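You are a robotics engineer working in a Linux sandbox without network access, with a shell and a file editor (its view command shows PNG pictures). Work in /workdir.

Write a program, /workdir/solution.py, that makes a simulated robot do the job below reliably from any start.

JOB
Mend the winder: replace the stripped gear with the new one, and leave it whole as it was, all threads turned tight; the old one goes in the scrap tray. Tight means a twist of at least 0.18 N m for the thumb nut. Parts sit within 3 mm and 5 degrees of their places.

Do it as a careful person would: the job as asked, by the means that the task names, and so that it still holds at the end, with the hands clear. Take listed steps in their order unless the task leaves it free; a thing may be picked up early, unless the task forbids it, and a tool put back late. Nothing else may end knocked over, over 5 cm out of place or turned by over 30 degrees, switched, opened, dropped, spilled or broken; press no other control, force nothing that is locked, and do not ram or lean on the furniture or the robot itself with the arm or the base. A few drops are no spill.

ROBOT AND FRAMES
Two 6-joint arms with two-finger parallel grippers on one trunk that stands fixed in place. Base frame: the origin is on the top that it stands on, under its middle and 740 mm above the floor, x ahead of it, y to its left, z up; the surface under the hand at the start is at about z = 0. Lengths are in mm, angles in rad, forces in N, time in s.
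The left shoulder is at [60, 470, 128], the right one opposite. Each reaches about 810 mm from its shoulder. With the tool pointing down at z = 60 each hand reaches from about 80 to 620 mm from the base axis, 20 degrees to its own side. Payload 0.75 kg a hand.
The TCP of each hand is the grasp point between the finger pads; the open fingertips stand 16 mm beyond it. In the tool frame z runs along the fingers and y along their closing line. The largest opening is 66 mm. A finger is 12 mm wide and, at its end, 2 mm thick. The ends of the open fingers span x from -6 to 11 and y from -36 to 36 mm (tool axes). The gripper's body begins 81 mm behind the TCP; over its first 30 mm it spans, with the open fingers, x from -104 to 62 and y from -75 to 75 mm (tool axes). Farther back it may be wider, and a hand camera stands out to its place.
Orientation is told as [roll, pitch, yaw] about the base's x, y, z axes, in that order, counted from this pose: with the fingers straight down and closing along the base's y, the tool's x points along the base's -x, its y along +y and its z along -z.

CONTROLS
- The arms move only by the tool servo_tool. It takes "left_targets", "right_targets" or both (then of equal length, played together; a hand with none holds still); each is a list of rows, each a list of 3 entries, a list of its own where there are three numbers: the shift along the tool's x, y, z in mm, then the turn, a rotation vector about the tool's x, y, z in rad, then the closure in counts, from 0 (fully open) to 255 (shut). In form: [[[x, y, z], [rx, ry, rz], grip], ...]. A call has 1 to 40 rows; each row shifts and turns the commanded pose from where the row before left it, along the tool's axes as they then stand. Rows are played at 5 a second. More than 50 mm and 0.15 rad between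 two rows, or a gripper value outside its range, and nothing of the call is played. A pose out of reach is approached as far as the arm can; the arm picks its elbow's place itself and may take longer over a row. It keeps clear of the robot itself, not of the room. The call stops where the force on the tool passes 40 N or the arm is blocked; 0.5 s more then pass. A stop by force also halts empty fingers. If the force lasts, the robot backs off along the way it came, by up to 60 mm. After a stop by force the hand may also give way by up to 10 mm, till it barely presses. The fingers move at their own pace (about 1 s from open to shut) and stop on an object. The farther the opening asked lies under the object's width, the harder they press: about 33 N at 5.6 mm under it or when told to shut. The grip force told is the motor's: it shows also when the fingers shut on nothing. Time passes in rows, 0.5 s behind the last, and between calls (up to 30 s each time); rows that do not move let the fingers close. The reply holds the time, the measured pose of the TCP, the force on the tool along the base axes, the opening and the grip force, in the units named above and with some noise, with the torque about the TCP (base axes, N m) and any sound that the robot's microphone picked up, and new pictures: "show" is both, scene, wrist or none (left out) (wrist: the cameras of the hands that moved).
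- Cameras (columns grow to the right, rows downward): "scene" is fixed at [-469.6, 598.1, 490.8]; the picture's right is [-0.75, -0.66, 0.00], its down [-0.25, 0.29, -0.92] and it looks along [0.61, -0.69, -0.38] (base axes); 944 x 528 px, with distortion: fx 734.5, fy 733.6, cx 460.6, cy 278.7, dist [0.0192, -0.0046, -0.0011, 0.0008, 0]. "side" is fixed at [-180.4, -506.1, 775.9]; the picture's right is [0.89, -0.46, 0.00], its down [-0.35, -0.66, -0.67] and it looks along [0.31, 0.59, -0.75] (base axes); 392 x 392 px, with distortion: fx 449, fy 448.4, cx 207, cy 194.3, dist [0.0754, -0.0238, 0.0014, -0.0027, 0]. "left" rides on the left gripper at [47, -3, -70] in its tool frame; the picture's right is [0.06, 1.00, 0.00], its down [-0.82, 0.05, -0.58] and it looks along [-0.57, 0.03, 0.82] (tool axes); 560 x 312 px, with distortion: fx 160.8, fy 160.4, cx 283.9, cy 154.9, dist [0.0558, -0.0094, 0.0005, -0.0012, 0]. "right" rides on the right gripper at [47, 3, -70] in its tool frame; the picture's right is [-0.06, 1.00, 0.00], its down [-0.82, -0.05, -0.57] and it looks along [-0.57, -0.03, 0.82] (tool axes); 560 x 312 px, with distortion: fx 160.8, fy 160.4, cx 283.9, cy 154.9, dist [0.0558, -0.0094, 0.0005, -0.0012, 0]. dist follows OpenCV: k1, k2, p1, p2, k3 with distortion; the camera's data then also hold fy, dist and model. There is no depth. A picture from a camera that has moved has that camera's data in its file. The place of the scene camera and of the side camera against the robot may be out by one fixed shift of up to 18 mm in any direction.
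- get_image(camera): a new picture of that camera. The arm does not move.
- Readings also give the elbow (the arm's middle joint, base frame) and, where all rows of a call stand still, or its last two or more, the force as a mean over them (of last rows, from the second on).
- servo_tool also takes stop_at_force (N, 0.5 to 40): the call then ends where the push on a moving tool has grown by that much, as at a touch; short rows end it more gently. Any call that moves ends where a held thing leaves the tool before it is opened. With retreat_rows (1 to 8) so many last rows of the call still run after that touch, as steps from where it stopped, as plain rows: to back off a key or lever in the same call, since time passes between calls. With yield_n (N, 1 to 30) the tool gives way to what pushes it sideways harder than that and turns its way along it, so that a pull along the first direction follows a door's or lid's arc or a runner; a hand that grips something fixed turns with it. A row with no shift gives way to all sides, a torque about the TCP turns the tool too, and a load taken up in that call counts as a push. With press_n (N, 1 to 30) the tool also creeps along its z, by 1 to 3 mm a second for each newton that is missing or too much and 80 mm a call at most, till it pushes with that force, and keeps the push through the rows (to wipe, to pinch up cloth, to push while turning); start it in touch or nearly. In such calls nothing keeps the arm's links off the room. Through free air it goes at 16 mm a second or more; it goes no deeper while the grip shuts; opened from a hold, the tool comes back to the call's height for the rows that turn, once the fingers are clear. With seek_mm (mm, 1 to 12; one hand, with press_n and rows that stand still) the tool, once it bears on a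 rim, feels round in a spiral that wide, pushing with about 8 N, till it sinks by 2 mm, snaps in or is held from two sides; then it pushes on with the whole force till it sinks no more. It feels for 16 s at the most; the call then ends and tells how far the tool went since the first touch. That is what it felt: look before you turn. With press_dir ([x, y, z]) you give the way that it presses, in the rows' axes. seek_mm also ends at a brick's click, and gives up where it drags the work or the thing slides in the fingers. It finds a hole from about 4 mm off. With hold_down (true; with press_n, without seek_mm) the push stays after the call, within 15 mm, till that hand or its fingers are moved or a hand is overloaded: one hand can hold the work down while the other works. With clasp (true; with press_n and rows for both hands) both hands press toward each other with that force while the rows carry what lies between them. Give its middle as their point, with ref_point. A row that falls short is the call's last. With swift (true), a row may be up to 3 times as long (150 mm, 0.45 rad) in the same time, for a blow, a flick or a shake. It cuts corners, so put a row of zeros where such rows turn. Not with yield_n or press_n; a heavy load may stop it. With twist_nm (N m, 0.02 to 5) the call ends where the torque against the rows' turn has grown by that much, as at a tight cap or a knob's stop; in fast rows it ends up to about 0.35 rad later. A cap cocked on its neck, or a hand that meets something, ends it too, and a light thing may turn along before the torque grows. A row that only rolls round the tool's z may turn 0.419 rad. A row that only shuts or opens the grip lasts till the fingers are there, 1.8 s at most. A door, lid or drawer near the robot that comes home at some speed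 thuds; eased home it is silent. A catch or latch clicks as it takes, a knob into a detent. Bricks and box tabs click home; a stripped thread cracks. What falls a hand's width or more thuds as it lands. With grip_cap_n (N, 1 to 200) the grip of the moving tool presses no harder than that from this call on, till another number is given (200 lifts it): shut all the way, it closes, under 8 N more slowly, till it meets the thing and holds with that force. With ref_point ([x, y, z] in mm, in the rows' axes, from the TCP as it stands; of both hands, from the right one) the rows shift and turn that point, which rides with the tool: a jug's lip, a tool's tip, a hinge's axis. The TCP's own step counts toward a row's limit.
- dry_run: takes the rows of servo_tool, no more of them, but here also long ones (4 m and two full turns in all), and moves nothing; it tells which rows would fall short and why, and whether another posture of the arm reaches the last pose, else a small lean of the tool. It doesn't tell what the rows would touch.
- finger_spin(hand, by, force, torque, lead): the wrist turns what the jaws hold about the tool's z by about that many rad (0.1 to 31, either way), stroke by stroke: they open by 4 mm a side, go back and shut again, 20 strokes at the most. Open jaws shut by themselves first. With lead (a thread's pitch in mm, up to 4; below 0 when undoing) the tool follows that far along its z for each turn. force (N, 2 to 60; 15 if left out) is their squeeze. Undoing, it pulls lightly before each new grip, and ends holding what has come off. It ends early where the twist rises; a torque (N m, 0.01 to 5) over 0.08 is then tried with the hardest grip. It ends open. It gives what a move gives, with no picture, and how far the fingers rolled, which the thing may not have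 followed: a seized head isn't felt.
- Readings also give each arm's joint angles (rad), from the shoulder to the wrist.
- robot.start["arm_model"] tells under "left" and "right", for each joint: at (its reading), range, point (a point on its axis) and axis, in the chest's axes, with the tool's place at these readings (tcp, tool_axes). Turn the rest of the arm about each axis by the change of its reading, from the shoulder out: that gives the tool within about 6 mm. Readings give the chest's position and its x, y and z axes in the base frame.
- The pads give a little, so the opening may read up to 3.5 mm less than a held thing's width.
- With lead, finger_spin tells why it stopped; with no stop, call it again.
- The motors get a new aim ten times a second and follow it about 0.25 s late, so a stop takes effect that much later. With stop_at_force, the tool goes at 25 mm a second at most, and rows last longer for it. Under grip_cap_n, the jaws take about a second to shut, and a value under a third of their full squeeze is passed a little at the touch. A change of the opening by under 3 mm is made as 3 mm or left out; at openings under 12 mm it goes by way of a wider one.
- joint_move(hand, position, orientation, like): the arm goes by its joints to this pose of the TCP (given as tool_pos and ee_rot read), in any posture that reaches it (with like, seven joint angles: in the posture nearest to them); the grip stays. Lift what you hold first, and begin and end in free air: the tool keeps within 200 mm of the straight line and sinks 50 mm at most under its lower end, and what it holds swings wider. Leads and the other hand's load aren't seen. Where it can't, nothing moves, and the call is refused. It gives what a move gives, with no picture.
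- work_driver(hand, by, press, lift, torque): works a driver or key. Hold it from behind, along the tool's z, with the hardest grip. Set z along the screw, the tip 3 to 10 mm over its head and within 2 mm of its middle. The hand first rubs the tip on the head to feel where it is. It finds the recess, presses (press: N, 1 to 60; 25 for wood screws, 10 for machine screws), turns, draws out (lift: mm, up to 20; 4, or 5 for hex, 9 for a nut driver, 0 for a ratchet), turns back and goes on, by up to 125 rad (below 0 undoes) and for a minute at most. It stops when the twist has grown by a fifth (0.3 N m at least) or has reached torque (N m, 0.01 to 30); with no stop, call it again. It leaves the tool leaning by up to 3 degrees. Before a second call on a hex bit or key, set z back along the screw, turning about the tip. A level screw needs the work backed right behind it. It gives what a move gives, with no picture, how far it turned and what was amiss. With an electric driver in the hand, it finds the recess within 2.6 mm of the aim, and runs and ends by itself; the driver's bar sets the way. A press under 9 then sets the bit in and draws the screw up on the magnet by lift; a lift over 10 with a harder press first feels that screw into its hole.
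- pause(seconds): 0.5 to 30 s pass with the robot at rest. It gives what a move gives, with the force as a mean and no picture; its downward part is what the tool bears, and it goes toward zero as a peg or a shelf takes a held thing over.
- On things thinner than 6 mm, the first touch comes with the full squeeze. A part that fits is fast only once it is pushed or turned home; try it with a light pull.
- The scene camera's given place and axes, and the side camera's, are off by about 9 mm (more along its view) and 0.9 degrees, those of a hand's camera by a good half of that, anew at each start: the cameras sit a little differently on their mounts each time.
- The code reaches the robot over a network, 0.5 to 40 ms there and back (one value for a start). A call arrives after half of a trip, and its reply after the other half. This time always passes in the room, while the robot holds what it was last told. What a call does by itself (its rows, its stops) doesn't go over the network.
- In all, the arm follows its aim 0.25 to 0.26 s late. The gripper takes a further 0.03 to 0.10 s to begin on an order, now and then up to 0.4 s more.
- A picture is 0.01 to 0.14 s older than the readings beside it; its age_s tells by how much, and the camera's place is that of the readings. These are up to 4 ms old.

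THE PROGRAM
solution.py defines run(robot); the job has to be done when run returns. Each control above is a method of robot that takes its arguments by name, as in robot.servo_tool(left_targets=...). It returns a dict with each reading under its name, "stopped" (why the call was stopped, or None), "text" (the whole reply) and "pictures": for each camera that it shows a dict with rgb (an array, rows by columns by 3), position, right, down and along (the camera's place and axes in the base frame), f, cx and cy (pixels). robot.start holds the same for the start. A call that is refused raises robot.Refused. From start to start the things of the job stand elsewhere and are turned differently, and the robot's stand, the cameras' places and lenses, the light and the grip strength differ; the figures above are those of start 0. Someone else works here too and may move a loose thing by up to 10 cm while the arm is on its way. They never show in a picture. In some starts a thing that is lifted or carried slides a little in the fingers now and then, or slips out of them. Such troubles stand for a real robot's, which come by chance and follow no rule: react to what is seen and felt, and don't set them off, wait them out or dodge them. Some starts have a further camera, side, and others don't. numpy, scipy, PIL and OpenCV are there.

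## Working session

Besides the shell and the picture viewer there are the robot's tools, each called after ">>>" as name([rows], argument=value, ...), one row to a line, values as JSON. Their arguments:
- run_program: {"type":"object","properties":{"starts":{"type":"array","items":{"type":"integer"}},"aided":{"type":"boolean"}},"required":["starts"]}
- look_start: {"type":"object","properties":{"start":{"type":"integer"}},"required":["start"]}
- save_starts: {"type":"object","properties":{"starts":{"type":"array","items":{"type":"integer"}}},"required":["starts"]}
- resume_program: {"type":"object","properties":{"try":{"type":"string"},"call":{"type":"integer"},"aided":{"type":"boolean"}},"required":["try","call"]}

Start 0 reads:
t: 0.0
left_tool_pos: [297.4, 192.5, 282.4]
left_ee_rot: [0.007, 0.005, -0.002]
left_ft_force: [0.7, 0.1, 0.0]
left_ft_torque: [-0.02, -0.02, -0.02]
left_gripper_width: 66.0
left_grasp_force: 0.0
left_joint angles: [0.864, 0.044, 0.0, 1.337, 0.0, 1.772, 0.86]
left_elbow: [107.1, 415.0, 425.1]
right_tool_pos: [338.9, -103.9, 260.6]
right_ee_rot: [-0.01, 0.007, 0.002]
right_ft_force: [-0.3, -0.5, -0.3]
right_ft_torque: [0.03, 0.02, -0.04]
right_gripper_width: 66.0
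right_grasp_force: 0.0
right_joint angles: [0.92, 0.408, 0.0, 0.892, 0.0, 1.855, 0.918]
right_elbow: [165.1, -332.0, 380.0]
chest position: [0.4, -0.0, 127.9]
chest axes: [[1.0, 0.0, 0.0], [0.0, 1.0, 0.0], [0.0, 0.0, 1.0]]
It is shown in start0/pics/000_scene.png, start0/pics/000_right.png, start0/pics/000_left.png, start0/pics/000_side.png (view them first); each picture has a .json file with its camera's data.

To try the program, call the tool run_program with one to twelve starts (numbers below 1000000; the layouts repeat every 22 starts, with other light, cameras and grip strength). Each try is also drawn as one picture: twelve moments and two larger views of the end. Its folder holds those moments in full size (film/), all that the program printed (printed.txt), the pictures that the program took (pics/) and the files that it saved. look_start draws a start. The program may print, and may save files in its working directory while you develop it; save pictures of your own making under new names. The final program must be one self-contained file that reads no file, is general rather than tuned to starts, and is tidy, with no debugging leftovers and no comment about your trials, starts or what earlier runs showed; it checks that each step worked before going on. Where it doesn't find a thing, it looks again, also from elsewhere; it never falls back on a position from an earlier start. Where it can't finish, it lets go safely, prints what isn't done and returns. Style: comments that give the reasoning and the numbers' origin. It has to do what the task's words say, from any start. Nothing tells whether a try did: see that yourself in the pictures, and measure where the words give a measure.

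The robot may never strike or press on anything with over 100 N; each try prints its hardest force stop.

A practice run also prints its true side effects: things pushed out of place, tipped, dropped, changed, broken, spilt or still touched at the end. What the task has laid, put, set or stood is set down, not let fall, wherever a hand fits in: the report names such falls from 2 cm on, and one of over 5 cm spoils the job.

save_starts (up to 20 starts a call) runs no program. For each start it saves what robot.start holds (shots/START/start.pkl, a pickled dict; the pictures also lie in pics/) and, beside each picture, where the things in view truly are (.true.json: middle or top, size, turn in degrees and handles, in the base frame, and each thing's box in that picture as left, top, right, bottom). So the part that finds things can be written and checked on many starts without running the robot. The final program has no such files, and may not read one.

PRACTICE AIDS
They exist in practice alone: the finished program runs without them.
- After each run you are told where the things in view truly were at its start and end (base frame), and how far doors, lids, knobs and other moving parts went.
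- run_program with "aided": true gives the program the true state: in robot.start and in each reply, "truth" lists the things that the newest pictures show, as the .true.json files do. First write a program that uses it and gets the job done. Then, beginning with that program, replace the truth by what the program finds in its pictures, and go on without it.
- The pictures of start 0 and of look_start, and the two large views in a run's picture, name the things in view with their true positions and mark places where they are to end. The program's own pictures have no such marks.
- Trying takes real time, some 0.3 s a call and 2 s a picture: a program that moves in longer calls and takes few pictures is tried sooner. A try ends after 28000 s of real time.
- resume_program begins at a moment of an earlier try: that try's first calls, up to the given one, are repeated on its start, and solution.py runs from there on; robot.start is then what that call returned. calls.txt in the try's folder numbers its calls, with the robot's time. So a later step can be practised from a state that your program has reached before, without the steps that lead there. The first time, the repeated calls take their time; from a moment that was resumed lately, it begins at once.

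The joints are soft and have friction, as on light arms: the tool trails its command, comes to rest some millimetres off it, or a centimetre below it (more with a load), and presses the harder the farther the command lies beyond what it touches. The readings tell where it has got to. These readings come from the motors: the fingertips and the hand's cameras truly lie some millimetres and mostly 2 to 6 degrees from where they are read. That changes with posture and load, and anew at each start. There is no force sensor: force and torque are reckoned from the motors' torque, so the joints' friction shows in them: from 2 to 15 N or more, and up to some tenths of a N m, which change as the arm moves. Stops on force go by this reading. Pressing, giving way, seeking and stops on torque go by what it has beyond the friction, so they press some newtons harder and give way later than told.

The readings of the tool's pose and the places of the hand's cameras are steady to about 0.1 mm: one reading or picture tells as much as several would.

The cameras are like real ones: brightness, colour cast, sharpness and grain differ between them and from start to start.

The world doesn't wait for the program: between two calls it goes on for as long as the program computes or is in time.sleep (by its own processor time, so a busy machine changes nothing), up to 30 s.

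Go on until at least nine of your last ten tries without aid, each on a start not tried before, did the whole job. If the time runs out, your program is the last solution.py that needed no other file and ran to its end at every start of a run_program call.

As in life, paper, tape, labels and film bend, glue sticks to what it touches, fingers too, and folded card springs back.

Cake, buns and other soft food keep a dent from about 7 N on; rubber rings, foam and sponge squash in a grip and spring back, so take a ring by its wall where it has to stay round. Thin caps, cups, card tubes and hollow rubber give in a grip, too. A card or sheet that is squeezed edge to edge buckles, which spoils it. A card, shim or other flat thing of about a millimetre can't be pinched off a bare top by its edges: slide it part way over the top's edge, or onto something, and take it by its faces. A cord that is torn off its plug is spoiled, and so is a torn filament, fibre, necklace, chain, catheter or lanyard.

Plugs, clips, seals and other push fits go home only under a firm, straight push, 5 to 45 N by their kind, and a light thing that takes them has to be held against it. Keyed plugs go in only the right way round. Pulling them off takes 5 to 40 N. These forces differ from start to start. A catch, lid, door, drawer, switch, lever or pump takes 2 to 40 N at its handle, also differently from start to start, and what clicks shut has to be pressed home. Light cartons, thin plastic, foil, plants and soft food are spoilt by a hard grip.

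```bash
cd /workdir; ls -laR . | head -50; cat start0/pics/*.json; nproc; free -g; python3 -V; pip list 2>/dev/null | head -50
```

```text
.:
total 16
drwxr-xr-x  4 agent agent 4096 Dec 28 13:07 .
drwxr-xr-x 22 root  root  4096 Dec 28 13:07 ..
drwxr-xr-x  2 agent agent 4096 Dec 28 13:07 pics
drwxr-xr-x  3 agent agent 4096 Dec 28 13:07 start0

./pics:
total 8
drwxr-xr-x 2 agent agent 4096 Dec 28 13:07 .
drwxr-xr-x 4 agent agent 4096 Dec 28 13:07 ..

./start0:
total 12
drwxr-xr-x 3 agent agent 4096 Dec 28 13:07 .
drwxr-xr-x 4 agent agent 4096 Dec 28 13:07 ..
drwxr-xr-x 2 agent agent 4096 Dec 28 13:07 pics

./start0/pics:
total 1344
drwxr-xr-x 2 agent agent   4096 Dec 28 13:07 .
drwxr-xr-x 3 agent agent   4096 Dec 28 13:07 ..
-rw-r--r-- 1 agent agent    274 Jan  1  1970 000_left.json
-rw-r--r-- 1 agent agent 213683 Jan  1  1970 000_left.png
-rw-r--r-- 1 agent agent    276 Jan  1  1970 000_right.json
-rw-r--r-- 1 agent agent 246492 Jan  1  1970 000_right.png
-rw-r--r-- 1 agent agent    275 Jan  1  1970 000_scene.json
-rw-r--r-- 1 agent agent 650879 Jan  1  1970 000_scene.png
-rw-r--r-- 1 agent agent    276 Jan  1  1970 000_side.json
-rw-r--r-- 1 agent agent 230070 Jan  1  1970 000_side.png
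{"position": [250.6, 189.6, 352.6], "right": [-0.0593, 0.9982, 0.0066], "down": [0.8199, 0.0449, 0.5709], "along": [0.5696, 0.0393, -0.8211], "f": 160.8, "cx": 283.9, "cy": 154.9, "fy": 160.4, "dist": [0.0558, -0.0094, 0.0005, -0.0012, 0], "model": "radial", "age_s": 0.038}{"position": [291.8, -99.9, 331.1], "right": [0.0572, 0.9983, -0.0126], "down": [0.8214, -0.0399, 0.5689], "along": [0.5674, -0.0429, -0.8223], "f": 160.8, "cx": 283.9, "cy": 154.9, "fy": 160.4, "dist": [0.0558, -0.0094, 0.0005, -0.0012, 0], "model": "radial", "age_s": 0.051}{"position": [-469.6, 598.1, 490.8], "right": [-0.7499, -0.6615, 0.0], "down": [-0.2533, 0.2871, -0.9238], "along": [0.6111, -0.6928, -0.3829], "f": 734.5, "cx": 460.6, "cy": 278.7, "fy": 733.6, "dist": [0.0192, -0.0046, -0.0011, 0.0008, 0], "model": "radial", "age_s": 0.02}{"position": [-180.4, -506.1, 775.9], "right": [0.8857, -0.4642, 0.0], "down": [-0.3464, -0.6611, -0.6655], "along": [0.3089, 0.5895, -0.7464], "f": 449.0, "cx": 207.0, "cy": 194.3, "fy": 448.4, "dist": [0.0754, -0.0238, 0.0014, -0.0027, 0], "model": "radial", "age_s": 0.039}2
               total        used        free      shared  buff/cache   available
Mem:               3           0           3           0           0           3
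Swap:              0           0           0
Python 3.13.15
```

View /workdir/start0/pics/000_scene.png

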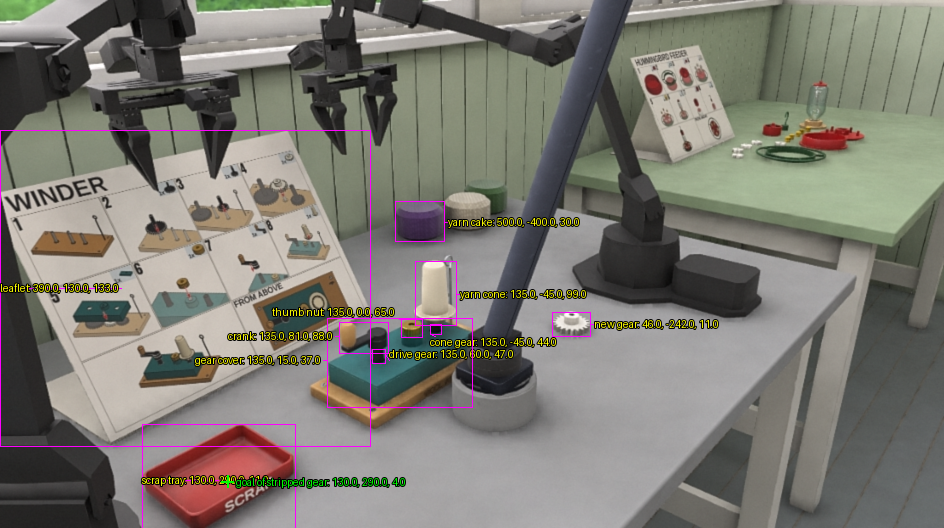

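View /workdir/start0/pics/000_right.png

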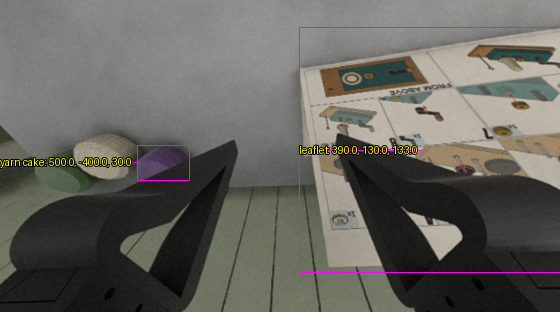

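View /workdir/start0/pics/000_left.png

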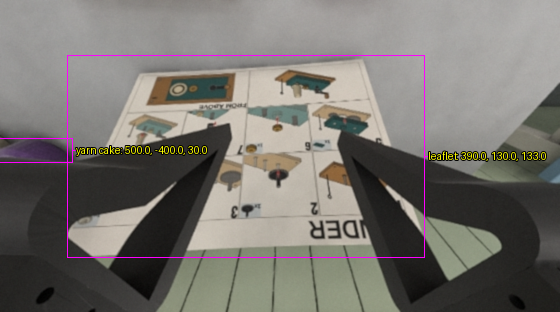

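View /workdir/start0/pics/000_side.png

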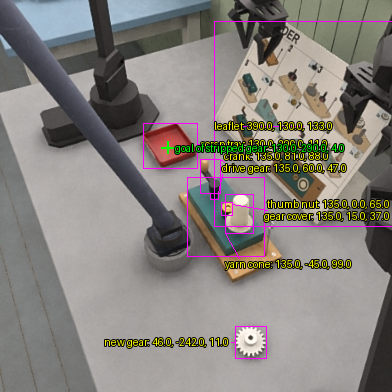

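>>> save_starts(starts=[0,1,2,3,4,5,6,7,8,9,10,11,12,13,14,15,16,17,18,19])

```text
shots/0: start.pkl, pics/000_scene.true.json, pics/000_right.true.json, pics/000_left.true.json, pics/000_side.true.json
shots/1: start.pkl, pics/000_scene.true.json, pics/000_right.true.json, pics/000_left.true.json, pics/000_side.true.json
shots/2: start.pkl, pics/000_scene.true.json, pics/000_right.true.json, pics/000_left.true.json, pics/000_side.true.json
shots/3: start.pkl, pics/000_scene.true.json, pics/000_right.true.json, pics/000_left.true.json, pics/000_side.true.json
shots/4: start.pkl, pics/000_scene.true.json, pics/000_right.true.json, pics/000_left.true.json, pics/000_side.true.json
shots/5: start.pkl, pics/000_scene.true.json, pics/000_right.true.json, pics/000_left.true.json, pics/000_side.true.json
shots/6: start.pkl, pics/000_scene.true.json, pics/000_right.true.json, pics/000_left.true.json, pics/000_side.true.json
shots/7: start.pkl, pics/000_scene.true.json, pics/000_right.true.json, pics/000_left.true.json, pics/000_side.true.json
shots/8: start.pkl, pics/000_scene.true.json, pics/000_right.true.json, pics/000_left.true.json, pics/000_side.true.json
shots/9: start.pkl, pics/000_scene.true.json, pics/000_right.true.json, pics/000_left.true.json, pics/000_side.true.json
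shots/10: start.pkl, pics/000_scene.true.json, pics/000_right.true.json, pics/000_left.true.json, pics/000_side.true.json
shots/11: start.pkl, pics/000_scene.true.json, pics/000_right.true.json, pics/000_left.true.json, pics/000_side.true.json
shots/12: start.pkl, pics/000_scene.true.json, pics/000_right.true.json, pics/000_left.true.json, pics/000_side.true.json
shots/13: start.pkl, pics/000_scene.true.json, pics/000_right.true.json, pics/000_left.true.json, pics/000_side.true.json
shots/14: start.pkl, pics/000_scene.true.json, pics/000_right.true.json, pics/000_left.true.json, pics/000_side.true.json
shots/15: start.pkl, pics/000_scene.true.json, pics/000_right.true.json, pics/000_left.true.json, pics/000_side.true.json
shots/16: start.pkl, pics/000_scene.true.json, pics/000_right.true.json, pics/000_left.true.json, pics/000_side.true.json
shots/17: start.pkl, pics/000_scene.true.json, pics/000_right.true.json, pics/000_left.true.json, pics/000_side.true.json
shots/18: start.pkl, pics/000_scene.true.json, pics/000_right.true.json, pics/000_left.true.json, pics/000_side.true.json
shots/19: start.pkl, pics/000_scene.true.json, pics/000_right.true.json, pics/000_left.true.json, pics/000_side.true.json
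```

```bash
cd /workdir; python3 -c "
import numpy, scipy, PIL, cv2; print(numpy.__version__, scipy.__version__, PIL.__version__, cv2.__version__)"; python3 -m pip list 2>/dev/null; which gcc g++ cc; python3 -c "import torch" ; python3 -c "import matplotlib"; python3 -c "import sklearn"
```

```text
2.3.5 1.16.1 12.3.0 4.12.0which: no gcc in (/usr/local/sbin:/usr/local/bin:/usr/sbin:/usr/bin:/sbin:/bin)
which: no g++ in (/usr/local/sbin:/usr/local/bin:/usr/sbin:/usr/bin:/sbin:/bin)
which: no cc in (/usr/local/sbin:/usr/local/bin:/usr/sbin:/usr/bin:/sbin:/bin)
Traceback (most recent call last):
  File "<string>", line 1, in <module>
    import torch
ModuleNotFoundError: No module named 'torch'
Traceback (most recent call last):
  File "<string>", line 1, in <module>
    import matplotlib
ModuleNotFoundError: No module named 'matplotlib'
Traceback (most recent call last):
  File "<string>", line 1, in <module>
    import sklearn
ModuleNotFoundError: No module named 'sklearn'
```

>>> save_starts(starts=[20,21,22,23,24,25,26,27,28,29,30,31,32,33,34,35,36,37,38,39])

```text
shots/20: start.pkl, pics/000_scene.true.json, pics/000_right.true.json, pics/000_left.true.json, pics/000_side.true.json
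shots/21: start.pkl, pics/000_scene.true.json, pics/000_right.true.json, pics/000_left.true.json, pics/000_side.true.json
shots/22: start.pkl, pics/000_scene.true.json, pics/000_right.true.json, pics/000_left.true.json, pics/000_side.true.json
shots/23: start.pkl, pics/000_scene.true.json, pics/000_right.true.json, pics/000_left.true.json, pics/000_side.true.json
shots/24: start.pkl, pics/000_scene.true.json, pics/000_right.true.json, pics/000_left.true.json, pics/000_side.true.json
shots/25: start.pkl, pics/000_scene.true.json, pics/000_right.true.json, pics/000_left.true.json, pics/000_side.true.json
shots/26: start.pkl, pics/000_scene.true.json, pics/000_right.true.json, pics/000_left.true.json, pics/000_side.true.json
shots/27: start.pkl, pics/000_scene.true.json, pics/000_right.true.json, pics/000_left.true.json, pics/000_side.true.json
shots/28: start.pkl, pics/000_scene.true.json, pics/000_right.true.json, pics/000_left.true.json, pics/000_side.true.json
shots/29: start.pkl, pics/000_scene.true.json, pics/000_right.true.json, pics/000_left.true.json, pics/000_side.true.json
shots/30: start.pkl, pics/000_scene.true.json, pics/000_right.true.json, pics/000_left.true.json, pics/000_side.true.json
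shots/31: start.pkl, pics/000_scene.true.json, pics/000_right.true.json, pics/000_left.true.json, pics/000_side.true.json
shots/32: start.pkl, pics/000_scene.true.json, pics/000_right.true.json, pics/000_left.true.json, pics/000_side.true.json
shots/33: start.pkl, pics/000_scene.true.json, pics/000_right.true.json, pics/000_left.true.json, pics/000_side.true.json
shots/34: start.pkl, pics/000_scene.true.json, pics/000_right.true.json, pics/000_left.true.json, pics/000_side.true.json
shots/35: start.pkl, pics/000_scene.true.json, pics/000_right.true.json, pics/000_left.true.json, pics/000_side.true.json
shots/36: start.pkl, pics/000_scene.true.json, pics/000_right.true.json, pics/000_left.true.json, pics/000_side.true.json
shots/37: start.pkl, pics/000_scene.true.json, pics/000_right.true.json, pics/000_left.true.json, pics/000_side.true.json
shots/38: start.pkl, pics/000_scene.true.json, pics/000_right.true.json, pics/000_left.true.json, pics/000_side.true.json
shots/39: start.pkl, pics/000_scene.true.json, pics/000_right.true.json, pics/000_left.true.json, pics/000_side.true.json
```

```bash
cd /workdir; ls shots/0 shots/0/pics; cat shots/0/pics/000_scene.true.json; python3 -c "
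import pickle
d=pickle.load(open('shots/0/start.pkl','rb'))
for k,v in d.items():
    if k!='pictures': print(k, v)
for k,v in d['pictures'].items():
    print(k, {a:(b if a!='rgb' else b.shape) for a,b in v.items()})
"
```

```text
shots/0:
pics
start.pkl

shots/0/pics:
000_left.json
000_left.png
000_left.true.json
000_right.json
000_right.png
000_right.true.json
000_scene.json
000_scene.png
000_scene.true.json
000_side.json
000_side.png
000_side.true.json
{"time_s": 0.0, "things": [{"name": "drive gear", "centre": [135.0, 60.0, 47.0], "size": [68.0, 68.0, 58.0], "yaw": -90.0, "tilt": 0, "foot_top_z": [18.0, 76.0], "box": [372, 349, 385, 363]}, {"name": "cone gear", "centre": [135.0, -45.0, 44.0], "size": [38.0, 38.0, 52.0], "yaw": -90.0, "tilt": 0, "foot_top_z": [18.0, 70.0], "box": [430, 324, 441, 334]}, {"name": "new gear", "centre": [46.0, -242.0, 11.0], "size": [48.0, 48.0, 22.0], "yaw": 80.0, "tilt": 0, "foot_top_z": [0.0, 22.0], "box": [552, 312, 590, 336]}, {"name": "gear cover", "centre": [135.0, 15.0, 37.0], "size": [178.0, 88.0, 42.0], "yaw": -90.0, "tilt": 0, "foot_top_z": [16.0, 59.0], "box": [327, 318, 472, 407]}, {"name": "thumb nut", "centre": [135.0, 0.0, 65.0], "size": [27.0, 26.0, 12.0], "yaw": -90.0, "tilt": 0, "foot_top_z": [59.0, 71.0], "box": [401, 319, 422, 337]}, {"name": "crank", "centre": [135.0, 81.0, 88.0], "size": [66.0, 24.0, 47.0], "yaw": -90.0, "tilt": 0, "foot_top_z": [64.0, 111.0], "box": [339, 322, 388, 353]}, {"name": "yarn cone", "centre": [135.0, -45.0, 99.0], "size": [54.0, 54.0, 81.0], "yaw": -90.0, "tilt": 0, "foot_top_z": [58.0, 139.0], "box": [415, 261, 456, 325]}, {"name": "winder scrap", "top": [130.0, 290.0, 4.0], "size": [114.0, 94.0], "yaw": -90.0}, {"name": "leaflet", "centre": [390.0, 130.0, 133.0], "size": [420.0, 193.0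, 265.0], "yaw": -86.0, "tilt": 0, "foot_top_z": [0.0, 265.0], "box": [0, 130, 370, 446]}, {"name": "scrap tray", "centre": [130.0, 290.0, 11.0], "size": [120.0, 100.0, 22.0], "yaw": -90.0, "tilt": 0, "foot_top_z": [0.0, 22.0], "box": [142, 424, 295, 531]}, {"name": "yarn cake", "centre": [500.0, -400.0, 30.0], "size": [94.0, 94.0, 60.0], "yaw": -180.0, "tilt": 0, "foot_top_z": [0.0, 60.0], "box": [395, 201, 444, 241]}]}stopped None
text t: 0.0
left_tool_pos: [297.4, 192.5, 282.4]
left_ee_rot: [0.007, 0.005, -0.002]
left_ft_force: [0.7, 0.1, 0.0]
left_ft_torque: [-0.02, -0.02, -0.02]
left_gripper_width: 66.0
left_grasp_force: 0.0
left_joint angles: [0.864, 0.044, 0.0, 1.337, 0.0, 1.772, 0.86]
left_elbow: [107.1, 415.0, 425.1]
right_tool_pos: [338.9, -103.9, 260.6]
right_ee_rot: [-0.01, 0.007, 0.002]
right_ft_force: [-0.3, -0.5, -0.3]
right_ft_torque: [0.03, 0.02, -0.04]
right_gripper_width: 66.0
right_grasp_force: 0.0
right_joint angles: [0.92, 0.408, 0.0, 0.892, 0.0, 1.855, 0.918]
right_elbow: [165.1, -332.0, 380.0]
chest position: [0.4, -0.0, 127.9]
chest axes: [[1.0, 0.0, 0.0], [0.0, 1.0, 0.0], [0.0, 0.0, 1.0]]
t 0.0
left_tool_pos [297.4, 192.5, 282.4]
left_ee_rot [0.007, 0.005, -0.002]
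left_ft_force [0.7, 0.1, 0.0]
left_ft_torque [-0.02, -0.02, -0.02]
left_gripper_width 66.0
left_grasp_force 0.0
left_joint angles [0.864, 0.044, 0.0, 1.337, 0.0, 1.772, 0.86]
left_elbow [107.1, 415.0, 425.1]
right_tool_pos [338.9, -103.9, 260.6]
right_ee_rot [-0.01, 0.007, 0.002]
right_ft_force [-0.3, -0.5, -0.3]
right_ft_torque [0.03, 0.02, -0.04]
right_gripper_width 66.0
right_grasp_force 0.0
right_joint angles [0.92, 0.408, 0.0, 0.892, 0.0, 1.855, 0.918]
right_elbow [165.1, -332.0, 380.0]
chest position [0.4, -0.0, 127.9]
chest axes [[1.0, 0.0, 0.0], [0.0, 1.0, 0.0], [0.0, 0.0, 1.0]]
arm_model {'left': {'at': [0.86307, 0.04328, 0.00017, 1.33622, -0.00052, 1.77168, 0.86027], 'range': [[-3.05433, 3.05433], [-1.81514, 1.22173], [0.0, 0.0], [0.03491, 3.10669], [-3.05433, 3.05433], [-1.8326, 2.19911], [-3.05433, 3.05433]], 'point': [[60.0, 470.0, -48.0], [60.0, 470.0, 0.0], [60.0, 470.0, 0.0], [107.1, 414.9, 297.2], [234.7, 265.7, 335.2], [298.6, 191.1, 354.3], [298.0, 191.9, 249.5]], 'axis': [[0.0, 0.0, -1.0], [0.7599, 0.6501, 0.0], [0.0, 0.0, 0.0], [0.7599, 0.6501, 0.0], [-0.6382, 0.746, -0.1903], [0.7598, 0.6502, 0.0006], [0.0056, -0.0075, 1.0]], 'slides': [False, False, False, False, False, False, False], 'tcp': [297.5, 192.6, 154.5], 'tool_axes': [[-1.0, 0.0018, 0.0049], [0.0019, 1.0, 0.0075], [-0.0048, 0.0075, -1.0]]}, 'right': {'at': [0.91996, 0.40788, 0.0, 0.89151, 0.0, 1.85581, 0.91787], 'range': [[-3.05433, 3.05433], [-1.81514, 1.22173], [0.0, 0.0], [0.03491, 3.10669], [-3.05433, 3.05433], [-1.8326, 2.19911], [-3.05433, 3.05433]], 'point': [[60.0, -470.0, -48.0], [60.0, -470.0, 0.0], [60.0, -470.0, 0.0], [165.2, -331.8, 251.8], [281.9, -178.5, 305.4], [340.3, -101.9, 332.2], [339.4, -103.0, 227.4]], 'axis': [[0.0, 0.0, 1.0], [-0.7956, 0.6058, 0.0], [0.0, 0.0, 0.0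], [-0.7956, 0.6058, 0.0], [0.5836, 0.7665, 0.268], [-0.7956, 0.6058, 0.0], [-0.0083, -0.0109, -0.9999]], 'slides': [False, False, False, False, False, False, False], 'tcp': [338.7, -104.0, 132.5], 'tool_axes': [[-1.0, -0.0013, 0.0075], [-0.0014, 0.9999, -0.0109], [-0.0075, -0.0109, -0.9999]]}}
scene {'position': array([-469.6,  598.1,  490.8]), 'right': array([-0.7499, -0.6615,  0.    ]), 'down': array([-0.2533,  0.2871, -0.9238]), 'along': array([ 0.6111, -0.6928, -0.3829]), 'f': 734.5, 'cx': 460.6, 'cy': 278.7, 'fy': 733.6, 'dist': array([ 0.0192, -0.0046, -0.0011,  0.0008,  0.    ]), 'model': 'radial', 'age_s': 0.02, 'rgb': (528, 944, 3)}
right {'position': array([291.8, -99.9, 331.1]), 'right': array([ 0.0572,  0.9983, -0.0126]), 'down': array([ 0.8214, -0.0399,  0.5689]), 'along': array([ 0.5674, -0.0429, -0.8223]), 'f': 160.8, 'cx': 283.9, 'cy': 154.9, 'fy': 160.4, 'dist': array([ 0.0558, -0.0094,  0.0005, -0.0012,  0.    ]), 'model': 'radial', 'age_s': 0.051, 'rgb': (312, 560, 3)}
left {'position': array([250.6, 189.6, 352.6]), 'right': array([-0.0593,  0.9982,  0.0066]), 'down': array([0.8199, 0.0449, 0.5709]), 'along': array([ 0.5696,  0.0393, -0.8211]), 'f': 160.8, 'cx': 283.9, 'cy': 154.9, 'fy': 160.4, 'dist': array([ 0.0558, -0.0094,  0.0005, -0.0012,  0.    ]), 'model': 'radial', 'age_s': 0.038, 'rgb': (312, 560, 3)}
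side {'position': array([-180.4, -506.1,  775.9]), 'right': array([ 0.8857, -0.4642,  0.    ]), 'down': array([-0.3464, -0.6611, -0.6655]), 'along': array([ 0.3089,  0.5895, -0.7464]), 'f': 449.0, 'cx': 207.0, 'cy': 194.3, 'fy': 448.4, 'dist': array([ 0.0754, -0.0238,  0.0014, -0.0027,  0.    ]), 'model': 'radial', 'age_s': 0.039, 'rgb': (392, 392, 3)}
```

```bash
cd /workdir; python3 -c "
import json,pickle,glob
for s in range(40):
    th={}
    for f in glob.glob(f'shots/{s}/pics/*.true.json'):
        for t in json.load(open(f))['things']: th[t['name']]=t
    d=pickle.load(open(f'shots/{s}/start.pkl','rb'))
    print(s, list(d['pictures'].keys()), d['left_tool_pos'], d['right_tool_pos'], d['chest position'], d['pictures']['scene']['position'], d['pictures']['scene']['rgb'].shape)
    print('    ', '; '.join(f\"{n}:{[int(v) for v in t.get('centre',t.get('top'))]}@{int(t['yaw'])}\" for n,t in sorted(th.items())))
"
python3 -c "
from PIL import Image
im=Image.open('/workdir/shots/0/pics/000_scene.png').crop((0,120,480,460)).resize((1680,1190),Image.LANCZOS); im.save('/tmp/a.png')"
```

```text
0 ['scene', 'right', 'left', 'side'] [297.4, 192.5, 282.4] [338.9, -103.9, 260.6] [0.4, -0.0, 127.9] [-469.6  598.1  490.8] (528, 944, 3)
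     cone gear:[135, -45, 44]@-90; crank:[135, 81, 88]@-90; drive gear:[135, 60, 47]@-90; gear cover:[135, 15, 37]@-90; leaflet:[390, 130, 133]@-86; new gear:[46, -242, 11]@80; scrap tray:[130, 290, 11]@-90; thumb nut:[135, 0, 65]@-90; winder scrap:[130, 290, 4]@-90; yarn cake:[500, -400, 30]@-180; yarn cone:[135, -45, 99]@-90
1 ['scene', 'right', 'left', 'side'] [325.3, 431.9, 331.0] [300.5, -469.9, 325.9] [0.2, -0.0, 128.0] [-718.3 -938.6  549.7] (528, 944, 3)
     cone gear:[285, 55, 44]@-90; crank:[285, 181, 88]@-90; drive gear:[285, 160, 47]@-90; gear cover:[285, 115, 37]@-90; leaflet:[546, 288, 133]@-95; new gear:[131, -38, 11]@25; scrap tray:[280, 390, 11]@-90; thumb nut:[285, 100, 65]@-90; winder scrap:[280, 390, 4]@-90; yarn cake:[615, -405, 30]@-180; yarn cone:[285, 55, 99]@-90
2 ['scene', 'right', 'left', 'side'] [318.3, 329.7, 262.5] [300.7, -469.8, 326.1] [-0.1, -0.1, 127.9] [-347.2 -788.3  366.9] (528, 944, 3)
     cone gear:[285, 55, 44]@-90; crank:[285, 181, 88]@-90; drive gear:[285, 160, 47]@-90; gear cover:[285, 115, 37]@-90; leaflet:[555, 255, 133]@-80; new gear:[101, 73, 11]@139; scrap tray:[280, 390, 11]@-90; thumb nut:[285, 100, 65]@-90; winder scrap:[280, 390, 4]@-90; yarn cake:[615, -405, 30]@-180; yarn cone:[285, 55, 99]@-90
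3 ['scene', 'right', 'left', 'side'] [306.4, 383.0, 288.8] [300.7, -469.9, 326.3] [0.0, -0.1, 127.9] [-380.9 -764.8  521. ] (528, 944, 3)
     cone gear:[235, 55, 44]@-90; crank:[235, 181, 88]@-90; drive gear:[235, 160, 47]@-90; gear cover:[235, 115, 37]@-90; leaflet:[422, 244, 133]@-88; new gear:[130, -173, 11]@71; scrap tray:[230, 390, 11]@-90; thumb nut:[235, 100, 65]@-90; winder scrap:[230, 390, 4]@-90; yarn cake:[600, -510, 30]@-180; yarn cone:[235, 55, 99]@-90
4 ['scene', 'right', 'left', 'side'] [303.1, 391.3, 262.6] [300.6, -469.3, 326.0] [0.1, -0.1, 128.0] [-533.8 -597.2  446.7] (528, 944, 3)
     cone gear:[235, 155, 44]@-90; crank:[235, 281, 88]@-90; drive gear:[235, 260, 47]@-90; gear cover:[235, 215, 37]@-90; leaflet:[449, 177, 133]@-94; new gear:[287, -78, 11]@-42; scrap tray:[230, 490, 11]@-90; thumb nut:[235, 200, 65]@-90; winder scrap:[230, 490, 4]@-90; yarn cake:[565, -305, 30]@-180; yarn cone:[235, 155, 99]@-90
5 ['scene', 'right', 'left', 'side'] [294.8, 297.4, 353.1] [300.5, -469.8, 325.9] [-0.0, -0.0, 128.0] [-336.4  684.7  434.3] (528, 944, 3)
     cone gear:[235, 55, 44]@-90; crank:[235, 181, 88]@-90; drive gear:[235, 160, 47]@-90; gear cover:[235, 115, 37]@-90; leaflet:[535, 228, 133]@-79; new gear:[307, -101, 11]@-74; scrap tray:[230, 390, 11]@-90; thumb nut:[235, 100, 65]@-90; winder scrap:[230, 390, 4]@-90; yarn cake:[600, -510, 30]@-180; yarn cone:[235, 55, 99]@-90
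6 ['scene', 'right', 'left', 'side'] [228.4, 350.7, 380.2] [300.8, -470.1, 326.1] [0.1, 0.1, 128.2] [-308.9 -762.6  425.2] (528, 944, 3)
     cone gear:[235, 105, 44]@-90; crank:[235, 231, 88]@-90; drive gear:[235, 210, 47]@-90; gear cover:[235, 165, 37]@-90; leaflet:[531, 248, 133]@-83; new gear:[194, -73, 11]@-177; scrap tray:[230, 440, 11]@-90; thumb nut:[235, 150, 65]@-90; winder scrap:[230, 440, 4]@-90; yarn cake:[600, -460, 30]@-180; yarn cone:[235, 105, 99]@-90
7 ['scene', 'right', 'left', 'side'] [258.4, 365.4, 347.7] [300.7, -469.8, 326.3] [0.1, -0.2, 128.0] [-95.1 909.  430.5] (528, 944, 3)
     cone gear:[285, 155, 44]@-90; crank:[285, 281, 88]@-90; drive gear:[285, 260, 47]@-90; gear cover:[285, 215, 37]@-90; leaflet:[573, 222, 133]@-79; new gear:[294, -12, 11]@-66; scrap tray:[280, 490, 11]@-90; thumb nut:[285, 200, 65]@-90; winder scrap:[280, 490, 4]@-90; yarn cone:[285, 155, 99]@-90
8 ['scene', 'right', 'left', 'side'] [298.1, 412.2, 263.1] [300.1, -469.9, 326.3] [-0.2, -0.0, 127.9] [-334.6 -741.6  415.9] (528, 944, 3)
     cone gear:[285, 105, 44]@-90; crank:[285, 231, 88]@-90; drive gear:[285, 210, 47]@-90; gear cover:[285, 165, 37]@-90; leaflet:[500, 300, 133]@-80; new gear:[240, -125, 11]@-7; scrap tray:[280, 440, 11]@-90; thumb nut:[285, 150, 65]@-90; winder scrap:[280, 440, 4]@-90; yarn cake:[615, -355, 30]@-180; yarn cone:[285, 105, 99]@-90
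9 ['scene', 'right', 'left', 'side'] [301.6, 185.7, 261.9] [349.2, -62.5, 259.9] [-0.3, 0.0, 128.1] [-376.1 -470.9  419.5] (528, 944, 3)
     cone gear:[285, 5, 44]@-90; crank:[285, 131, 88]@-90; drive gear:[285, 110, 47]@-90; gear cover:[285, 65, 37]@-90; leaflet:[492, 286, 133]@-92; new gear:[215, -167, 11]@-138; scrap tray:[280, 340, 11]@-90; thumb nut:[285, 50, 65]@-90; winder scrap:[280, 340, 4]@-90; yarn cone:[285, 5, 99]@-90
10 ['scene', 'right', 'left', 'side'] [307.4, 344.0, 263.3] [300.9, -469.9, 326.1] [0.1, -0.0, 128.1] [-742.1 -964.5  578.6] (528, 944, 3)
     cone gear:[235, 55, 44]@-90; crank:[235, 181, 88]@-90; drive gear:[235, 160, 47]@-90; gear cover:[235, 115, 37]@-90; leaflet:[417, 214, 133]@-90; new gear:[83, 199, 11]@103; scrap tray:[230, 390, 11]@-90; thumb nut:[235, 100, 65]@-90; winder scrap:[230, 390, 4]@-90; yarn cake:[600, -510, 30]@-180; yarn cone:[235, 55, 99]@-90
11 ['scene', 'right', 'left', 'side'] [248.7, 386.6, 387.7] [300.4, -470.1, 326.4] [0.1, -0.1, 127.9] [ 14.3 911.2 401.1] (528, 944, 3)
     cone gear:[285, 105, 44]@-90; crank:[285, 231, 88]@-90; drive gear:[285, 210, 47]@-90; gear cover:[285, 165, 37]@-90; new gear:[251, -83, 11]@51; scrap tray:[280, 440, 11]@-90; thumb nut:[285, 150, 65]@-90; winder scrap:[280, 440, 4]@-90; yarn cake:[615, -355, 30]@-180; yarn cone:[285, 105, 99]@-90
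12 ['scene', 'right', 'left', 'side'] [331.7, 487.6, 324.8] [300.6, -470.2, 326.1] [-0.0, 0.0, 127.9] [-521.7 -652.6  441.1] (528, 944, 3)
     cone gear:[235, 155, 44]@-90; crank:[235, 281, 88]@-90; drive gear:[235, 260, 47]@-90; gear cover:[235, 215, 37]@-90; leaflet:[456, 244, 133]@-90; new gear:[167, -16, 11]@-177; scrap tray:[230, 490, 11]@-90; thumb nut:[235, 200, 65]@-90; winder scrap:[230, 490, 4]@-90; yarn cake:[565, -305, 30]@-180; yarn cone:[235, 155, 99]@-90
13 ['scene', 'right', 'left', 'side'] [299.4, 189.6, 261.7] [341.8, -93.7, 259.9] [0.1, -0.0, 128.1] [-184.5 -561.8  358.3] (528, 944, 3)
     cone gear:[135, -45, 44]@-90; crank:[135, 81, 88]@-90; drive gear:[135, 60, 47]@-90; gear cover:[135, 15, 37]@-90; leaflet:[344, 176, 133]@-95; new gear:[239, -108, 11]@-31; scrap tray:[130, 290, 11]@-90; thumb nut:[135, 0, 65]@-90; winder scrap:[130, 290, 4]@-90; yarn cake:[500, -400, 30]@180; yarn cone:[135, -45, 99]@-90
14 ['scene', 'right', 'left', 'side'] [368.3, 340.3, 262.4] [288.8, -29.9, 259.8] [0.2, 0.1, 128.2] [-308.8 -554.5  514.7] (528, 944, 3)
     cone gear:[235, 5, 44]@-90; crank:[235, 131, 88]@-90; drive gear:[235, 110, 47]@-90; gear cover:[235, 65, 37]@-90; leaflet:[463, 216, 133]@-88; new gear:[135, -220, 11]@176; scrap tray:[230, 340, 11]@-90; thumb nut:[235, 50, 65]@-90; winder scrap:[230, 340, 4]@-90; yarn cone:[235, 5, 99]@-90
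15 ['scene', 'right', 'left', 'side'] [345.6, 462.6, 321.0] [300.7, -469.9, 326.5] [0.1, -0.0, 127.7] [-423.4 -745.3  412.9] (528, 944, 3)
     cone gear:[285, 105, 44]@-90; crank:[285, 231, 88]@-90; drive gear:[285, 210, 47]@-90; gear cover:[285, 165, 37]@-90; leaflet:[508, 288, 133]@-83; new gear:[125, 14, 11]@-83; scrap tray:[280, 440, 11]@-90; thumb nut:[285, 150, 65]@-90; winder scrap:[280, 440, 4]@-90; yarn cake:[615, -355, 30]@-180; yarn cone:[285, 105, 99]@-90
16 ['scene', 'right', 'left', 'side'] [317.5, 157.6, 260.9] [337.7, -107.5, 260.2] [-0.1, 0.0, 127.9] [-188.3 -646.8  472.3] (528, 944, 3)
     cone gear:[135, -45, 44]@-90; crank:[135, 81, 88]@-90; drive gear:[135, 60, 47]@-90; gear cover:[135, 15, 37]@-90; leaflet:[456, 218, 133]@-82; new gear:[203, -205, 11]@-74; scrap tray:[130, 290, 11]@-90; thumb nut:[135, 0, 65]@-90; winder scrap:[130, 290, 4]@-90; yarn cake:[500, -400, 30]@180; yarn cone:[135, -45, 99]@-90
17 ['scene', 'right', 'left', 'side'] [391.1, 418.6, 291.8] [300.6, -469.7, 326.1] [-0.2, 0.1, 128.0] [  5.3 904.6 551.3] (528, 944, 3)
     cone gear:[235, 105, 44]@-90; crank:[235, 231, 88]@-90; drive gear:[235, 210, 47]@-90; gear cover:[235, 165, 37]@-90; leaflet:[467, 170, 133]@-110; new gear:[117, 39, 11]@57; scrap tray:[230, 440, 11]@-90; thumb nut:[235, 150, 65]@-90; winder scrap:[230, 440, 4]@-90; yarn cake:[600, -460, 30]@-180; yarn cone:[235, 105, 99]@-90
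18 ['scene', 'right', 'left', 'side'] [347.4, 456.9, 332.7] [300.6, -469.9, 326.1] [-0.1, 0.0, 128.0] [172.8 915.7 344.7] (528, 944, 3)
     crank:[235, 181, 88]@-90; drive gear:[235, 160, 47]@-90; gear cover:[235, 115, 37]@-90; leaflet:[483, 199, 133]@-103; new gear:[143, -187, 11]@-100; scrap tray:[230, 390, 11]@-90; thumb nut:[235, 100, 65]@-90; winder scrap:[230, 390, 4]@-90; yarn cake:[600, -510, 30]@-180; yarn cone:[235, 55, 99]@-90
19 ['scene', 'right', 'left', 'side'] [328.6, 502.7, 285.4] [300.8, -469.9, 326.1] [0.0, -0.2, 127.9] [ 12.5 965.8 483. ] (528, 944, 3)
     cone gear:[285, 105, 44]@-90; crank:[285, 231, 88]@-90; drive gear:[285, 210, 47]@-90; gear cover:[285, 165, 37]@-90; leaflet:[509, 368, 133]@-104; new gear:[234, -78, 11]@-16; scrap tray:[280, 440, 11]@-90; thumb nut:[285, 150, 65]@-90; winder scrap:[280, 440, 4]@-90; yarn cake:[615, -355, 30]@-180; yarn cone:[285, 105, 99]@-90
20 ['scene', 'right', 'left', 'side'] [284.9, 306.4, 333.4] [300.6, -470.3, 326.3] [-0.2, -0.1, 128.1] [-789.  -803.2  684.8] (528, 944, 3)
     cone gear:[235, 155, 44]@-90; crank:[235, 281, 88]@-90; drive gear:[235, 260, 47]@-90; gear cover:[235, 215, 37]@-90; leaflet:[447, 227, 133]@-96; new gear:[143, -25, 11]@-3; scrap tray:[230, 490, 11]@-90; thumb nut:[235, 200, 65]@-90; winder scrap:[230, 490, 4]@-90; yarn cake:[565, -305, 30]@-180; yarn cone:[235, 155, 99]@-90
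21 ['scene', 'right', 'left', 'side'] [291.1, 382.9, 296.4] [300.6, -469.9, 325.9] [0.1, -0.0, 128.1] [-412.2 -716.4  546. ] (528, 944, 3)
     cone gear:[235, 55, 44]@-90; crank:[235, 181, 88]@-90; drive gear:[235, 160, 47]@-90; gear cover:[235, 115, 37]@-90; leaflet:[461, 153, 133]@-100; new gear:[96, 66, 11]@-100; scrap tray:[230, 390, 11]@-90; thumb nut:[235, 100, 65]@-90; winder scrap:[230, 390, 4]@-90; yarn cake:[600, -510, 30]@-180; yarn cone:[235, 55, 99]@-90
22 ['scene', 'right', 'left', 'side'] [319.5, 153.6, 261.7] [344.3, -83.2, 260.4] [0.0, 0.1, 128.0] [-655.3  943.7  412. ] (528, 944, 3)
     cone gear:[135, -45, 44]@-90; crank:[135, 81, 88]@-90; drive gear:[135, 60, 47]@-90; gear cover:[135, 15, 37]@-90; leaflet:[391, 130, 133]@-86; new gear:[46, -242, 11]@80; scrap tray:[130, 290, 11]@-90; thumb nut:[135, 0, 65]@-90; winder scrap:[130, 290, 4]@-90; yarn cake:[500, -400, 30]@180; yarn cone:[135, -45, 99]@-90
23 ['scene', 'right', 'left', 'side'] [345.2, 442.5, 317.8] [300.4, -470.1, 326.1] [-0.1, -0.0, 128.0] [-822.6 -869.1  421.2] (528, 944, 3)
     cone gear:[285, 55, 44]@-90; crank:[285, 181, 88]@-90; drive gear:[285, 160, 47]@-90; gear cover:[285, 115, 37]@-90; leaflet:[546, 288, 133]@-95; new gear:[131, -38, 11]@25; scrap tray:[280, 390, 11]@-90; thumb nut:[285, 100, 65]@-90; winder scrap:[280, 390, 4]@-90; yarn cake:[615, -405, 30]@-180; yarn cone:[285, 55, 99]@-90
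24 ['scene', 'right', 'left', 'side'] [346.6, 446.9, 315.6] [300.7, -469.7, 326.0] [0.0, 0.1, 128.1] [-618.6  894.4  692.3] (528, 944, 3)
     cone gear:[285, 55, 44]@-90; crank:[285, 181, 88]@-90; drive gear:[285, 160, 47]@-90; gear cover:[285, 115, 37]@-90; leaflet:[555, 255, 133]@-80; new gear:[101, 73, 11]@139; scrap tray:[280, 390, 11]@-90; thumb nut:[285, 100, 65]@-90; winder scrap:[280, 390, 4]@-90; yarn cake:[615, -405, 30]@-180; yarn cone:[285, 55, 99]@-90
25 ['scene', 'right', 'left', 'side'] [286.0, 305.7, 294.1] [300.6, -470.1, 326.3] [-0.0, -0.0, 128.1] [-468.9 -703.5  513.6] (528, 944, 3)
     cone gear:[235, 55, 44]@-90; crank:[235, 181, 88]@-90; drive gear:[235, 160, 47]@-90; gear cover:[235, 115, 37]@-90; leaflet:[422, 244, 133]@-88; new gear:[130, -173, 11]@71; scrap tray:[230, 390, 11]@-90; thumb nut:[235, 100, 65]@-90; winder scrap:[230, 390, 4]@-90; yarn cake:[600, -510, 30]@-180; yarn cone:[235, 55, 99]@-90
26 ['scene', 'right', 'left', 'side'] [353.7, 386.3, 262.4] [300.4, -469.7, 326.0] [-0.1, -0.0, 128.1] [-683.7 -865.   674. ] (528, 944, 3)
     cone gear:[235, 155, 44]@-90; crank:[235, 281, 88]@-90; drive gear:[235, 260, 47]@-90; gear cover:[235, 215, 37]@-90; leaflet:[449, 177, 133]@-94; new gear:[287, -78, 11]@-42; scrap tray:[230, 490, 11]@-90; thumb nut:[235, 200, 65]@-90; winder scrap:[230, 490, 4]@-90; yarn cake:[565, -305, 30]@-180; yarn cone:[235, 155, 99]@-90
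27 ['scene', 'right', 'left', 'side'] [295.5, 296.8, 354.6] [300.3, -469.8, 325.9] [-0.0, -0.1, 128.1] [261.3 879.7 442.4] (528, 944, 3)
     crank:[235, 181, 88]@-90; drive gear:[235, 160, 47]@-90; gear cover:[235, 115, 37]@-90; leaflet:[535, 228, 133]@-79; new gear:[307, -101, 11]@-74; scrap tray:[230, 390, 11]@-90; thumb nut:[235, 100, 65]@-90; winder scrap:[230, 390, 4]@-90; yarn cake:[600, -510, 30]@-180; yarn cone:[235, 55, 99]@-90
28 ['scene', 'right', 'left', 'side'] [313.3, 338.8, 325.6] [300.9, -470.1, 326.1] [-0.0, -0.1, 127.9] [-734.9  856.3  535.4] (528, 944, 3)
     cone gear:[235, 105, 44]@-90; crank:[235, 231, 88]@-90; drive gear:[235, 210, 47]@-90; gear cover:[235, 165, 37]@-90; leaflet:[531, 248, 133]@-83; new gear:[194, -73, 11]@-177; scrap tray:[230, 440, 11]@-90; thumb nut:[235, 150, 65]@-90; winder scrap:[230, 440, 4]@-90; yarn cake:[600, -460, 30]@-180; yarn cone:[235, 105, 99]@-90
29 ['scene', 'right', 'left', 'side'] [270.5, 406.0, 362.5] [300.7, -469.5, 326.2] [0.0, -0.1, 128.0] [-105.7  857.9  564.9] (528, 944, 3)
     cone gear:[285, 155, 44]@-90; crank:[285, 281, 88]@-90; drive gear:[285, 260, 47]@-90; gear cover:[285, 215, 37]@-90; leaflet:[573, 222, 133]@-79; new gear:[294, -12, 11]@-66; scrap tray:[280, 490, 11]@-90; thumb nut:[285, 200, 65]@-90; winder scrap:[280, 490, 4]@-90; yarn cone:[285, 155, 99]@-90
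30 ['scene', 'right', 'left', 'side'] [283.1, 366.9, 380.3] [300.2, -470.2, 326.4] [0.1, -0.1, 128.0] [-351.9  747.4  451.4] (528, 944, 3)
     cone gear:[285, 105, 44]@-90; crank:[285, 231, 88]@-90; drive gear:[285, 210, 47]@-90; gear cover:[285, 165, 37]@-90; leaflet:[500, 300, 133]@-80; new gear:[240, -125, 11]@-7; scrap tray:[280, 440, 11]@-90; thumb nut:[285, 150, 65]@-90; winder scrap:[280, 440, 4]@-90; yarn cake:[615, -355, 30]@-180; yarn cone:[285, 105, 99]@-90
31 ['scene', 'right', 'left', 'side'] [318.2, 271.8, 290.2] [286.4, -46.8, 260.0] [-0.1, 0.0, 128.0] [-249.6 -590.5  330.2] (528, 944, 3)
     cone gear:[285, 5, 44]@-90; crank:[285, 131, 88]@-90; drive gear:[285, 110, 47]@-90; gear cover:[285, 65, 37]@-90; leaflet:[492, 286, 133]@-92; new gear:[215, -167, 11]@-138; scrap tray:[280, 340, 11]@-90; thumb nut:[285, 50, 65]@-90; winder scrap:[280, 340, 4]@-90; yarn cone:[285, 5, 99]@-90
32 ['scene', 'right', 'left', 'side'] [317.8, 381.7, 313.0] [300.8, -470.0, 326.2] [-0.1, -0.1, 128.1] [ -624.9 -1060.7   554.4] (528, 944, 3)
     cone gear:[235, 55, 44]@-90; crank:[235, 181, 88]@-90; drive gear:[235, 160, 47]@-90; gear cover:[235, 115, 37]@-90; leaflet:[417, 214, 133]@-90; new gear:[83, 199, 11]@103; scrap tray:[230, 390, 11]@-90; thumb nut:[235, 100, 65]@-90; winder scrap:[230, 390, 4]@-90; yarn cake:[600, -510, 30]@-180; yarn cone:[235, 55, 99]@-90
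33 ['scene', 'right', 'left', 'side'] [284.9, 307.3, 359.0] [300.4, -470.0, 326.3] [-0.3, -0.1, 127.8] [-299.8 -715.1  452.2] (528, 944, 3)
     cone gear:[285, 105, 44]@-90; crank:[285, 231, 88]@-90; drive gear:[285, 210, 47]@-90; gear cover:[285, 165, 37]@-90; leaflet:[598, 290, 133]@-89; new gear:[251, -83, 11]@51; scrap tray:[280, 440, 11]@-90; thumb nut:[285, 150, 65]@-90; winder scrap:[280, 440, 4]@-90; yarn cake:[615, -355, 30]@-180; yarn cone:[285, 105, 99]@-90
34 ['scene', 'right', 'left', 'side'] [303.5, 353.8, 312.1] [300.5, -470.3, 326.1] [0.1, 0.0, 128.1] [-405.8  771.4  575.7] (528, 944, 3)
     cone gear:[235, 155, 44]@-90; crank:[235, 281, 88]@-90; drive gear:[235, 260, 47]@-90; gear cover:[235, 215, 37]@-90; leaflet:[456, 244, 133]@-90; new gear:[167, -16, 11]@-177; scrap tray:[230, 490, 11]@-90; thumb nut:[235, 200, 65]@-90; winder scrap:[230, 490, 4]@-90; yarn cake:[565, -305, 30]@-180; yarn cone:[235, 155, 99]@-90
35 ['scene', 'right', 'left', 'side'] [288.6, 206.1, 294.7] [346.0, -77.8, 259.9] [-0.0, -0.1, 128.0] [-141.4 -546.9  460. ] (528, 944, 3)
     cone gear:[135, -45, 44]@-90; crank:[135, 81, 88]@-90; drive gear:[135, 60, 47]@-90; gear cover:[135, 15, 37]@-90; leaflet:[344, 176, 133]@-95; new gear:[239, -108, 11]@-31; scrap tray:[130, 290, 11]@-90; thumb nut:[135, 0, 65]@-90; winder scrap:[130, 290, 4]@-90; yarn cake:[500, -400, 30]@180; yarn cone:[135, -45, 99]@-90
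36 ['scene', 'right', 'left', 'side'] [347.6, 233.6, 261.9] [288.7, -28.0, 259.7] [-0.1, 0.1, 128.1] [-417.2 -528.1  355.5] (528, 944, 3)
     cone gear:[235, 5, 44]@-90; crank:[235, 131, 88]@-90; drive gear:[235, 110, 47]@-90; gear cover:[235, 65, 37]@-90; leaflet:[463, 216, 133]@-88; new gear:[135, -220, 11]@176; scrap tray:[230, 340, 11]@-90; thumb nut:[235, 50, 65]@-90; winder scrap:[230, 340, 4]@-90; yarn cone:[235, 5, 99]@-90
37 ['scene', 'right', 'left', 'side'] [326.2, 355.0, 262.6] [300.7, -469.9, 326.6] [0.0, -0.1, 127.8] [-435.6 -735.5  414.4] (528, 944, 3)
     cone gear:[285, 105, 44]@-90; crank:[285, 231, 88]@-90; drive gear:[285, 210, 47]@-90; gear cover:[285, 165, 37]@-90; leaflet:[508, 288, 133]@-83; new gear:[125, 14, 11]@-83; scrap tray:[280, 440, 11]@-90; thumb nut:[285, 150, 65]@-90; winder scrap:[280, 440, 4]@-90; yarn cake:[615, -355, 30]@-180; yarn cone:[285, 105, 99]@-90
38 ['scene', 'right', 'left', 'side'] [302.1, 185.4, 283.9] [334.1, -117.3, 260.1] [0.1, 0.2, 127.9] [-485.7  517.9  470.9] (528, 944, 3)
     cone gear:[135, -45, 44]@-90; crank:[135, 81, 88]@-90; drive gear:[135, 60, 47]@-90; gear cover:[135, 15, 37]@-90; leaflet:[456, 218, 133]@-82; new gear:[203, -205, 11]@-74; scrap tray:[130, 290, 11]@-90; thumb nut:[135, 0, 65]@-90; winder scrap:[130, 290, 4]@-90; yarn cake:[500, -400, 30]@180; yarn cone:[135, -45, 99]@-90
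39 ['scene', 'right', 'left', 'side'] [319.2, 438.1, 344.1] [300.8, -469.8, 326.0] [0.1, 0.1, 128.1] [ 59.7 916.4 541.6] (528, 944, 3)
     cone gear:[235, 105, 44]@-90; crank:[235, 231, 88]@-90; drive gear:[235, 210, 47]@-90; gear cover:[235, 165, 37]@-90; leaflet:[467, 170, 133]@-110; new gear:[117, 39, 11]@57; scrap tray:[230, 440, 11]@-90; thumb nut:[235, 150, 65]@-90; winder scrap:[230, 440, 4]@-90; yarn cake:[600, -460, 30]@-180; yarn cone:[235, 105, 99]@-90
```

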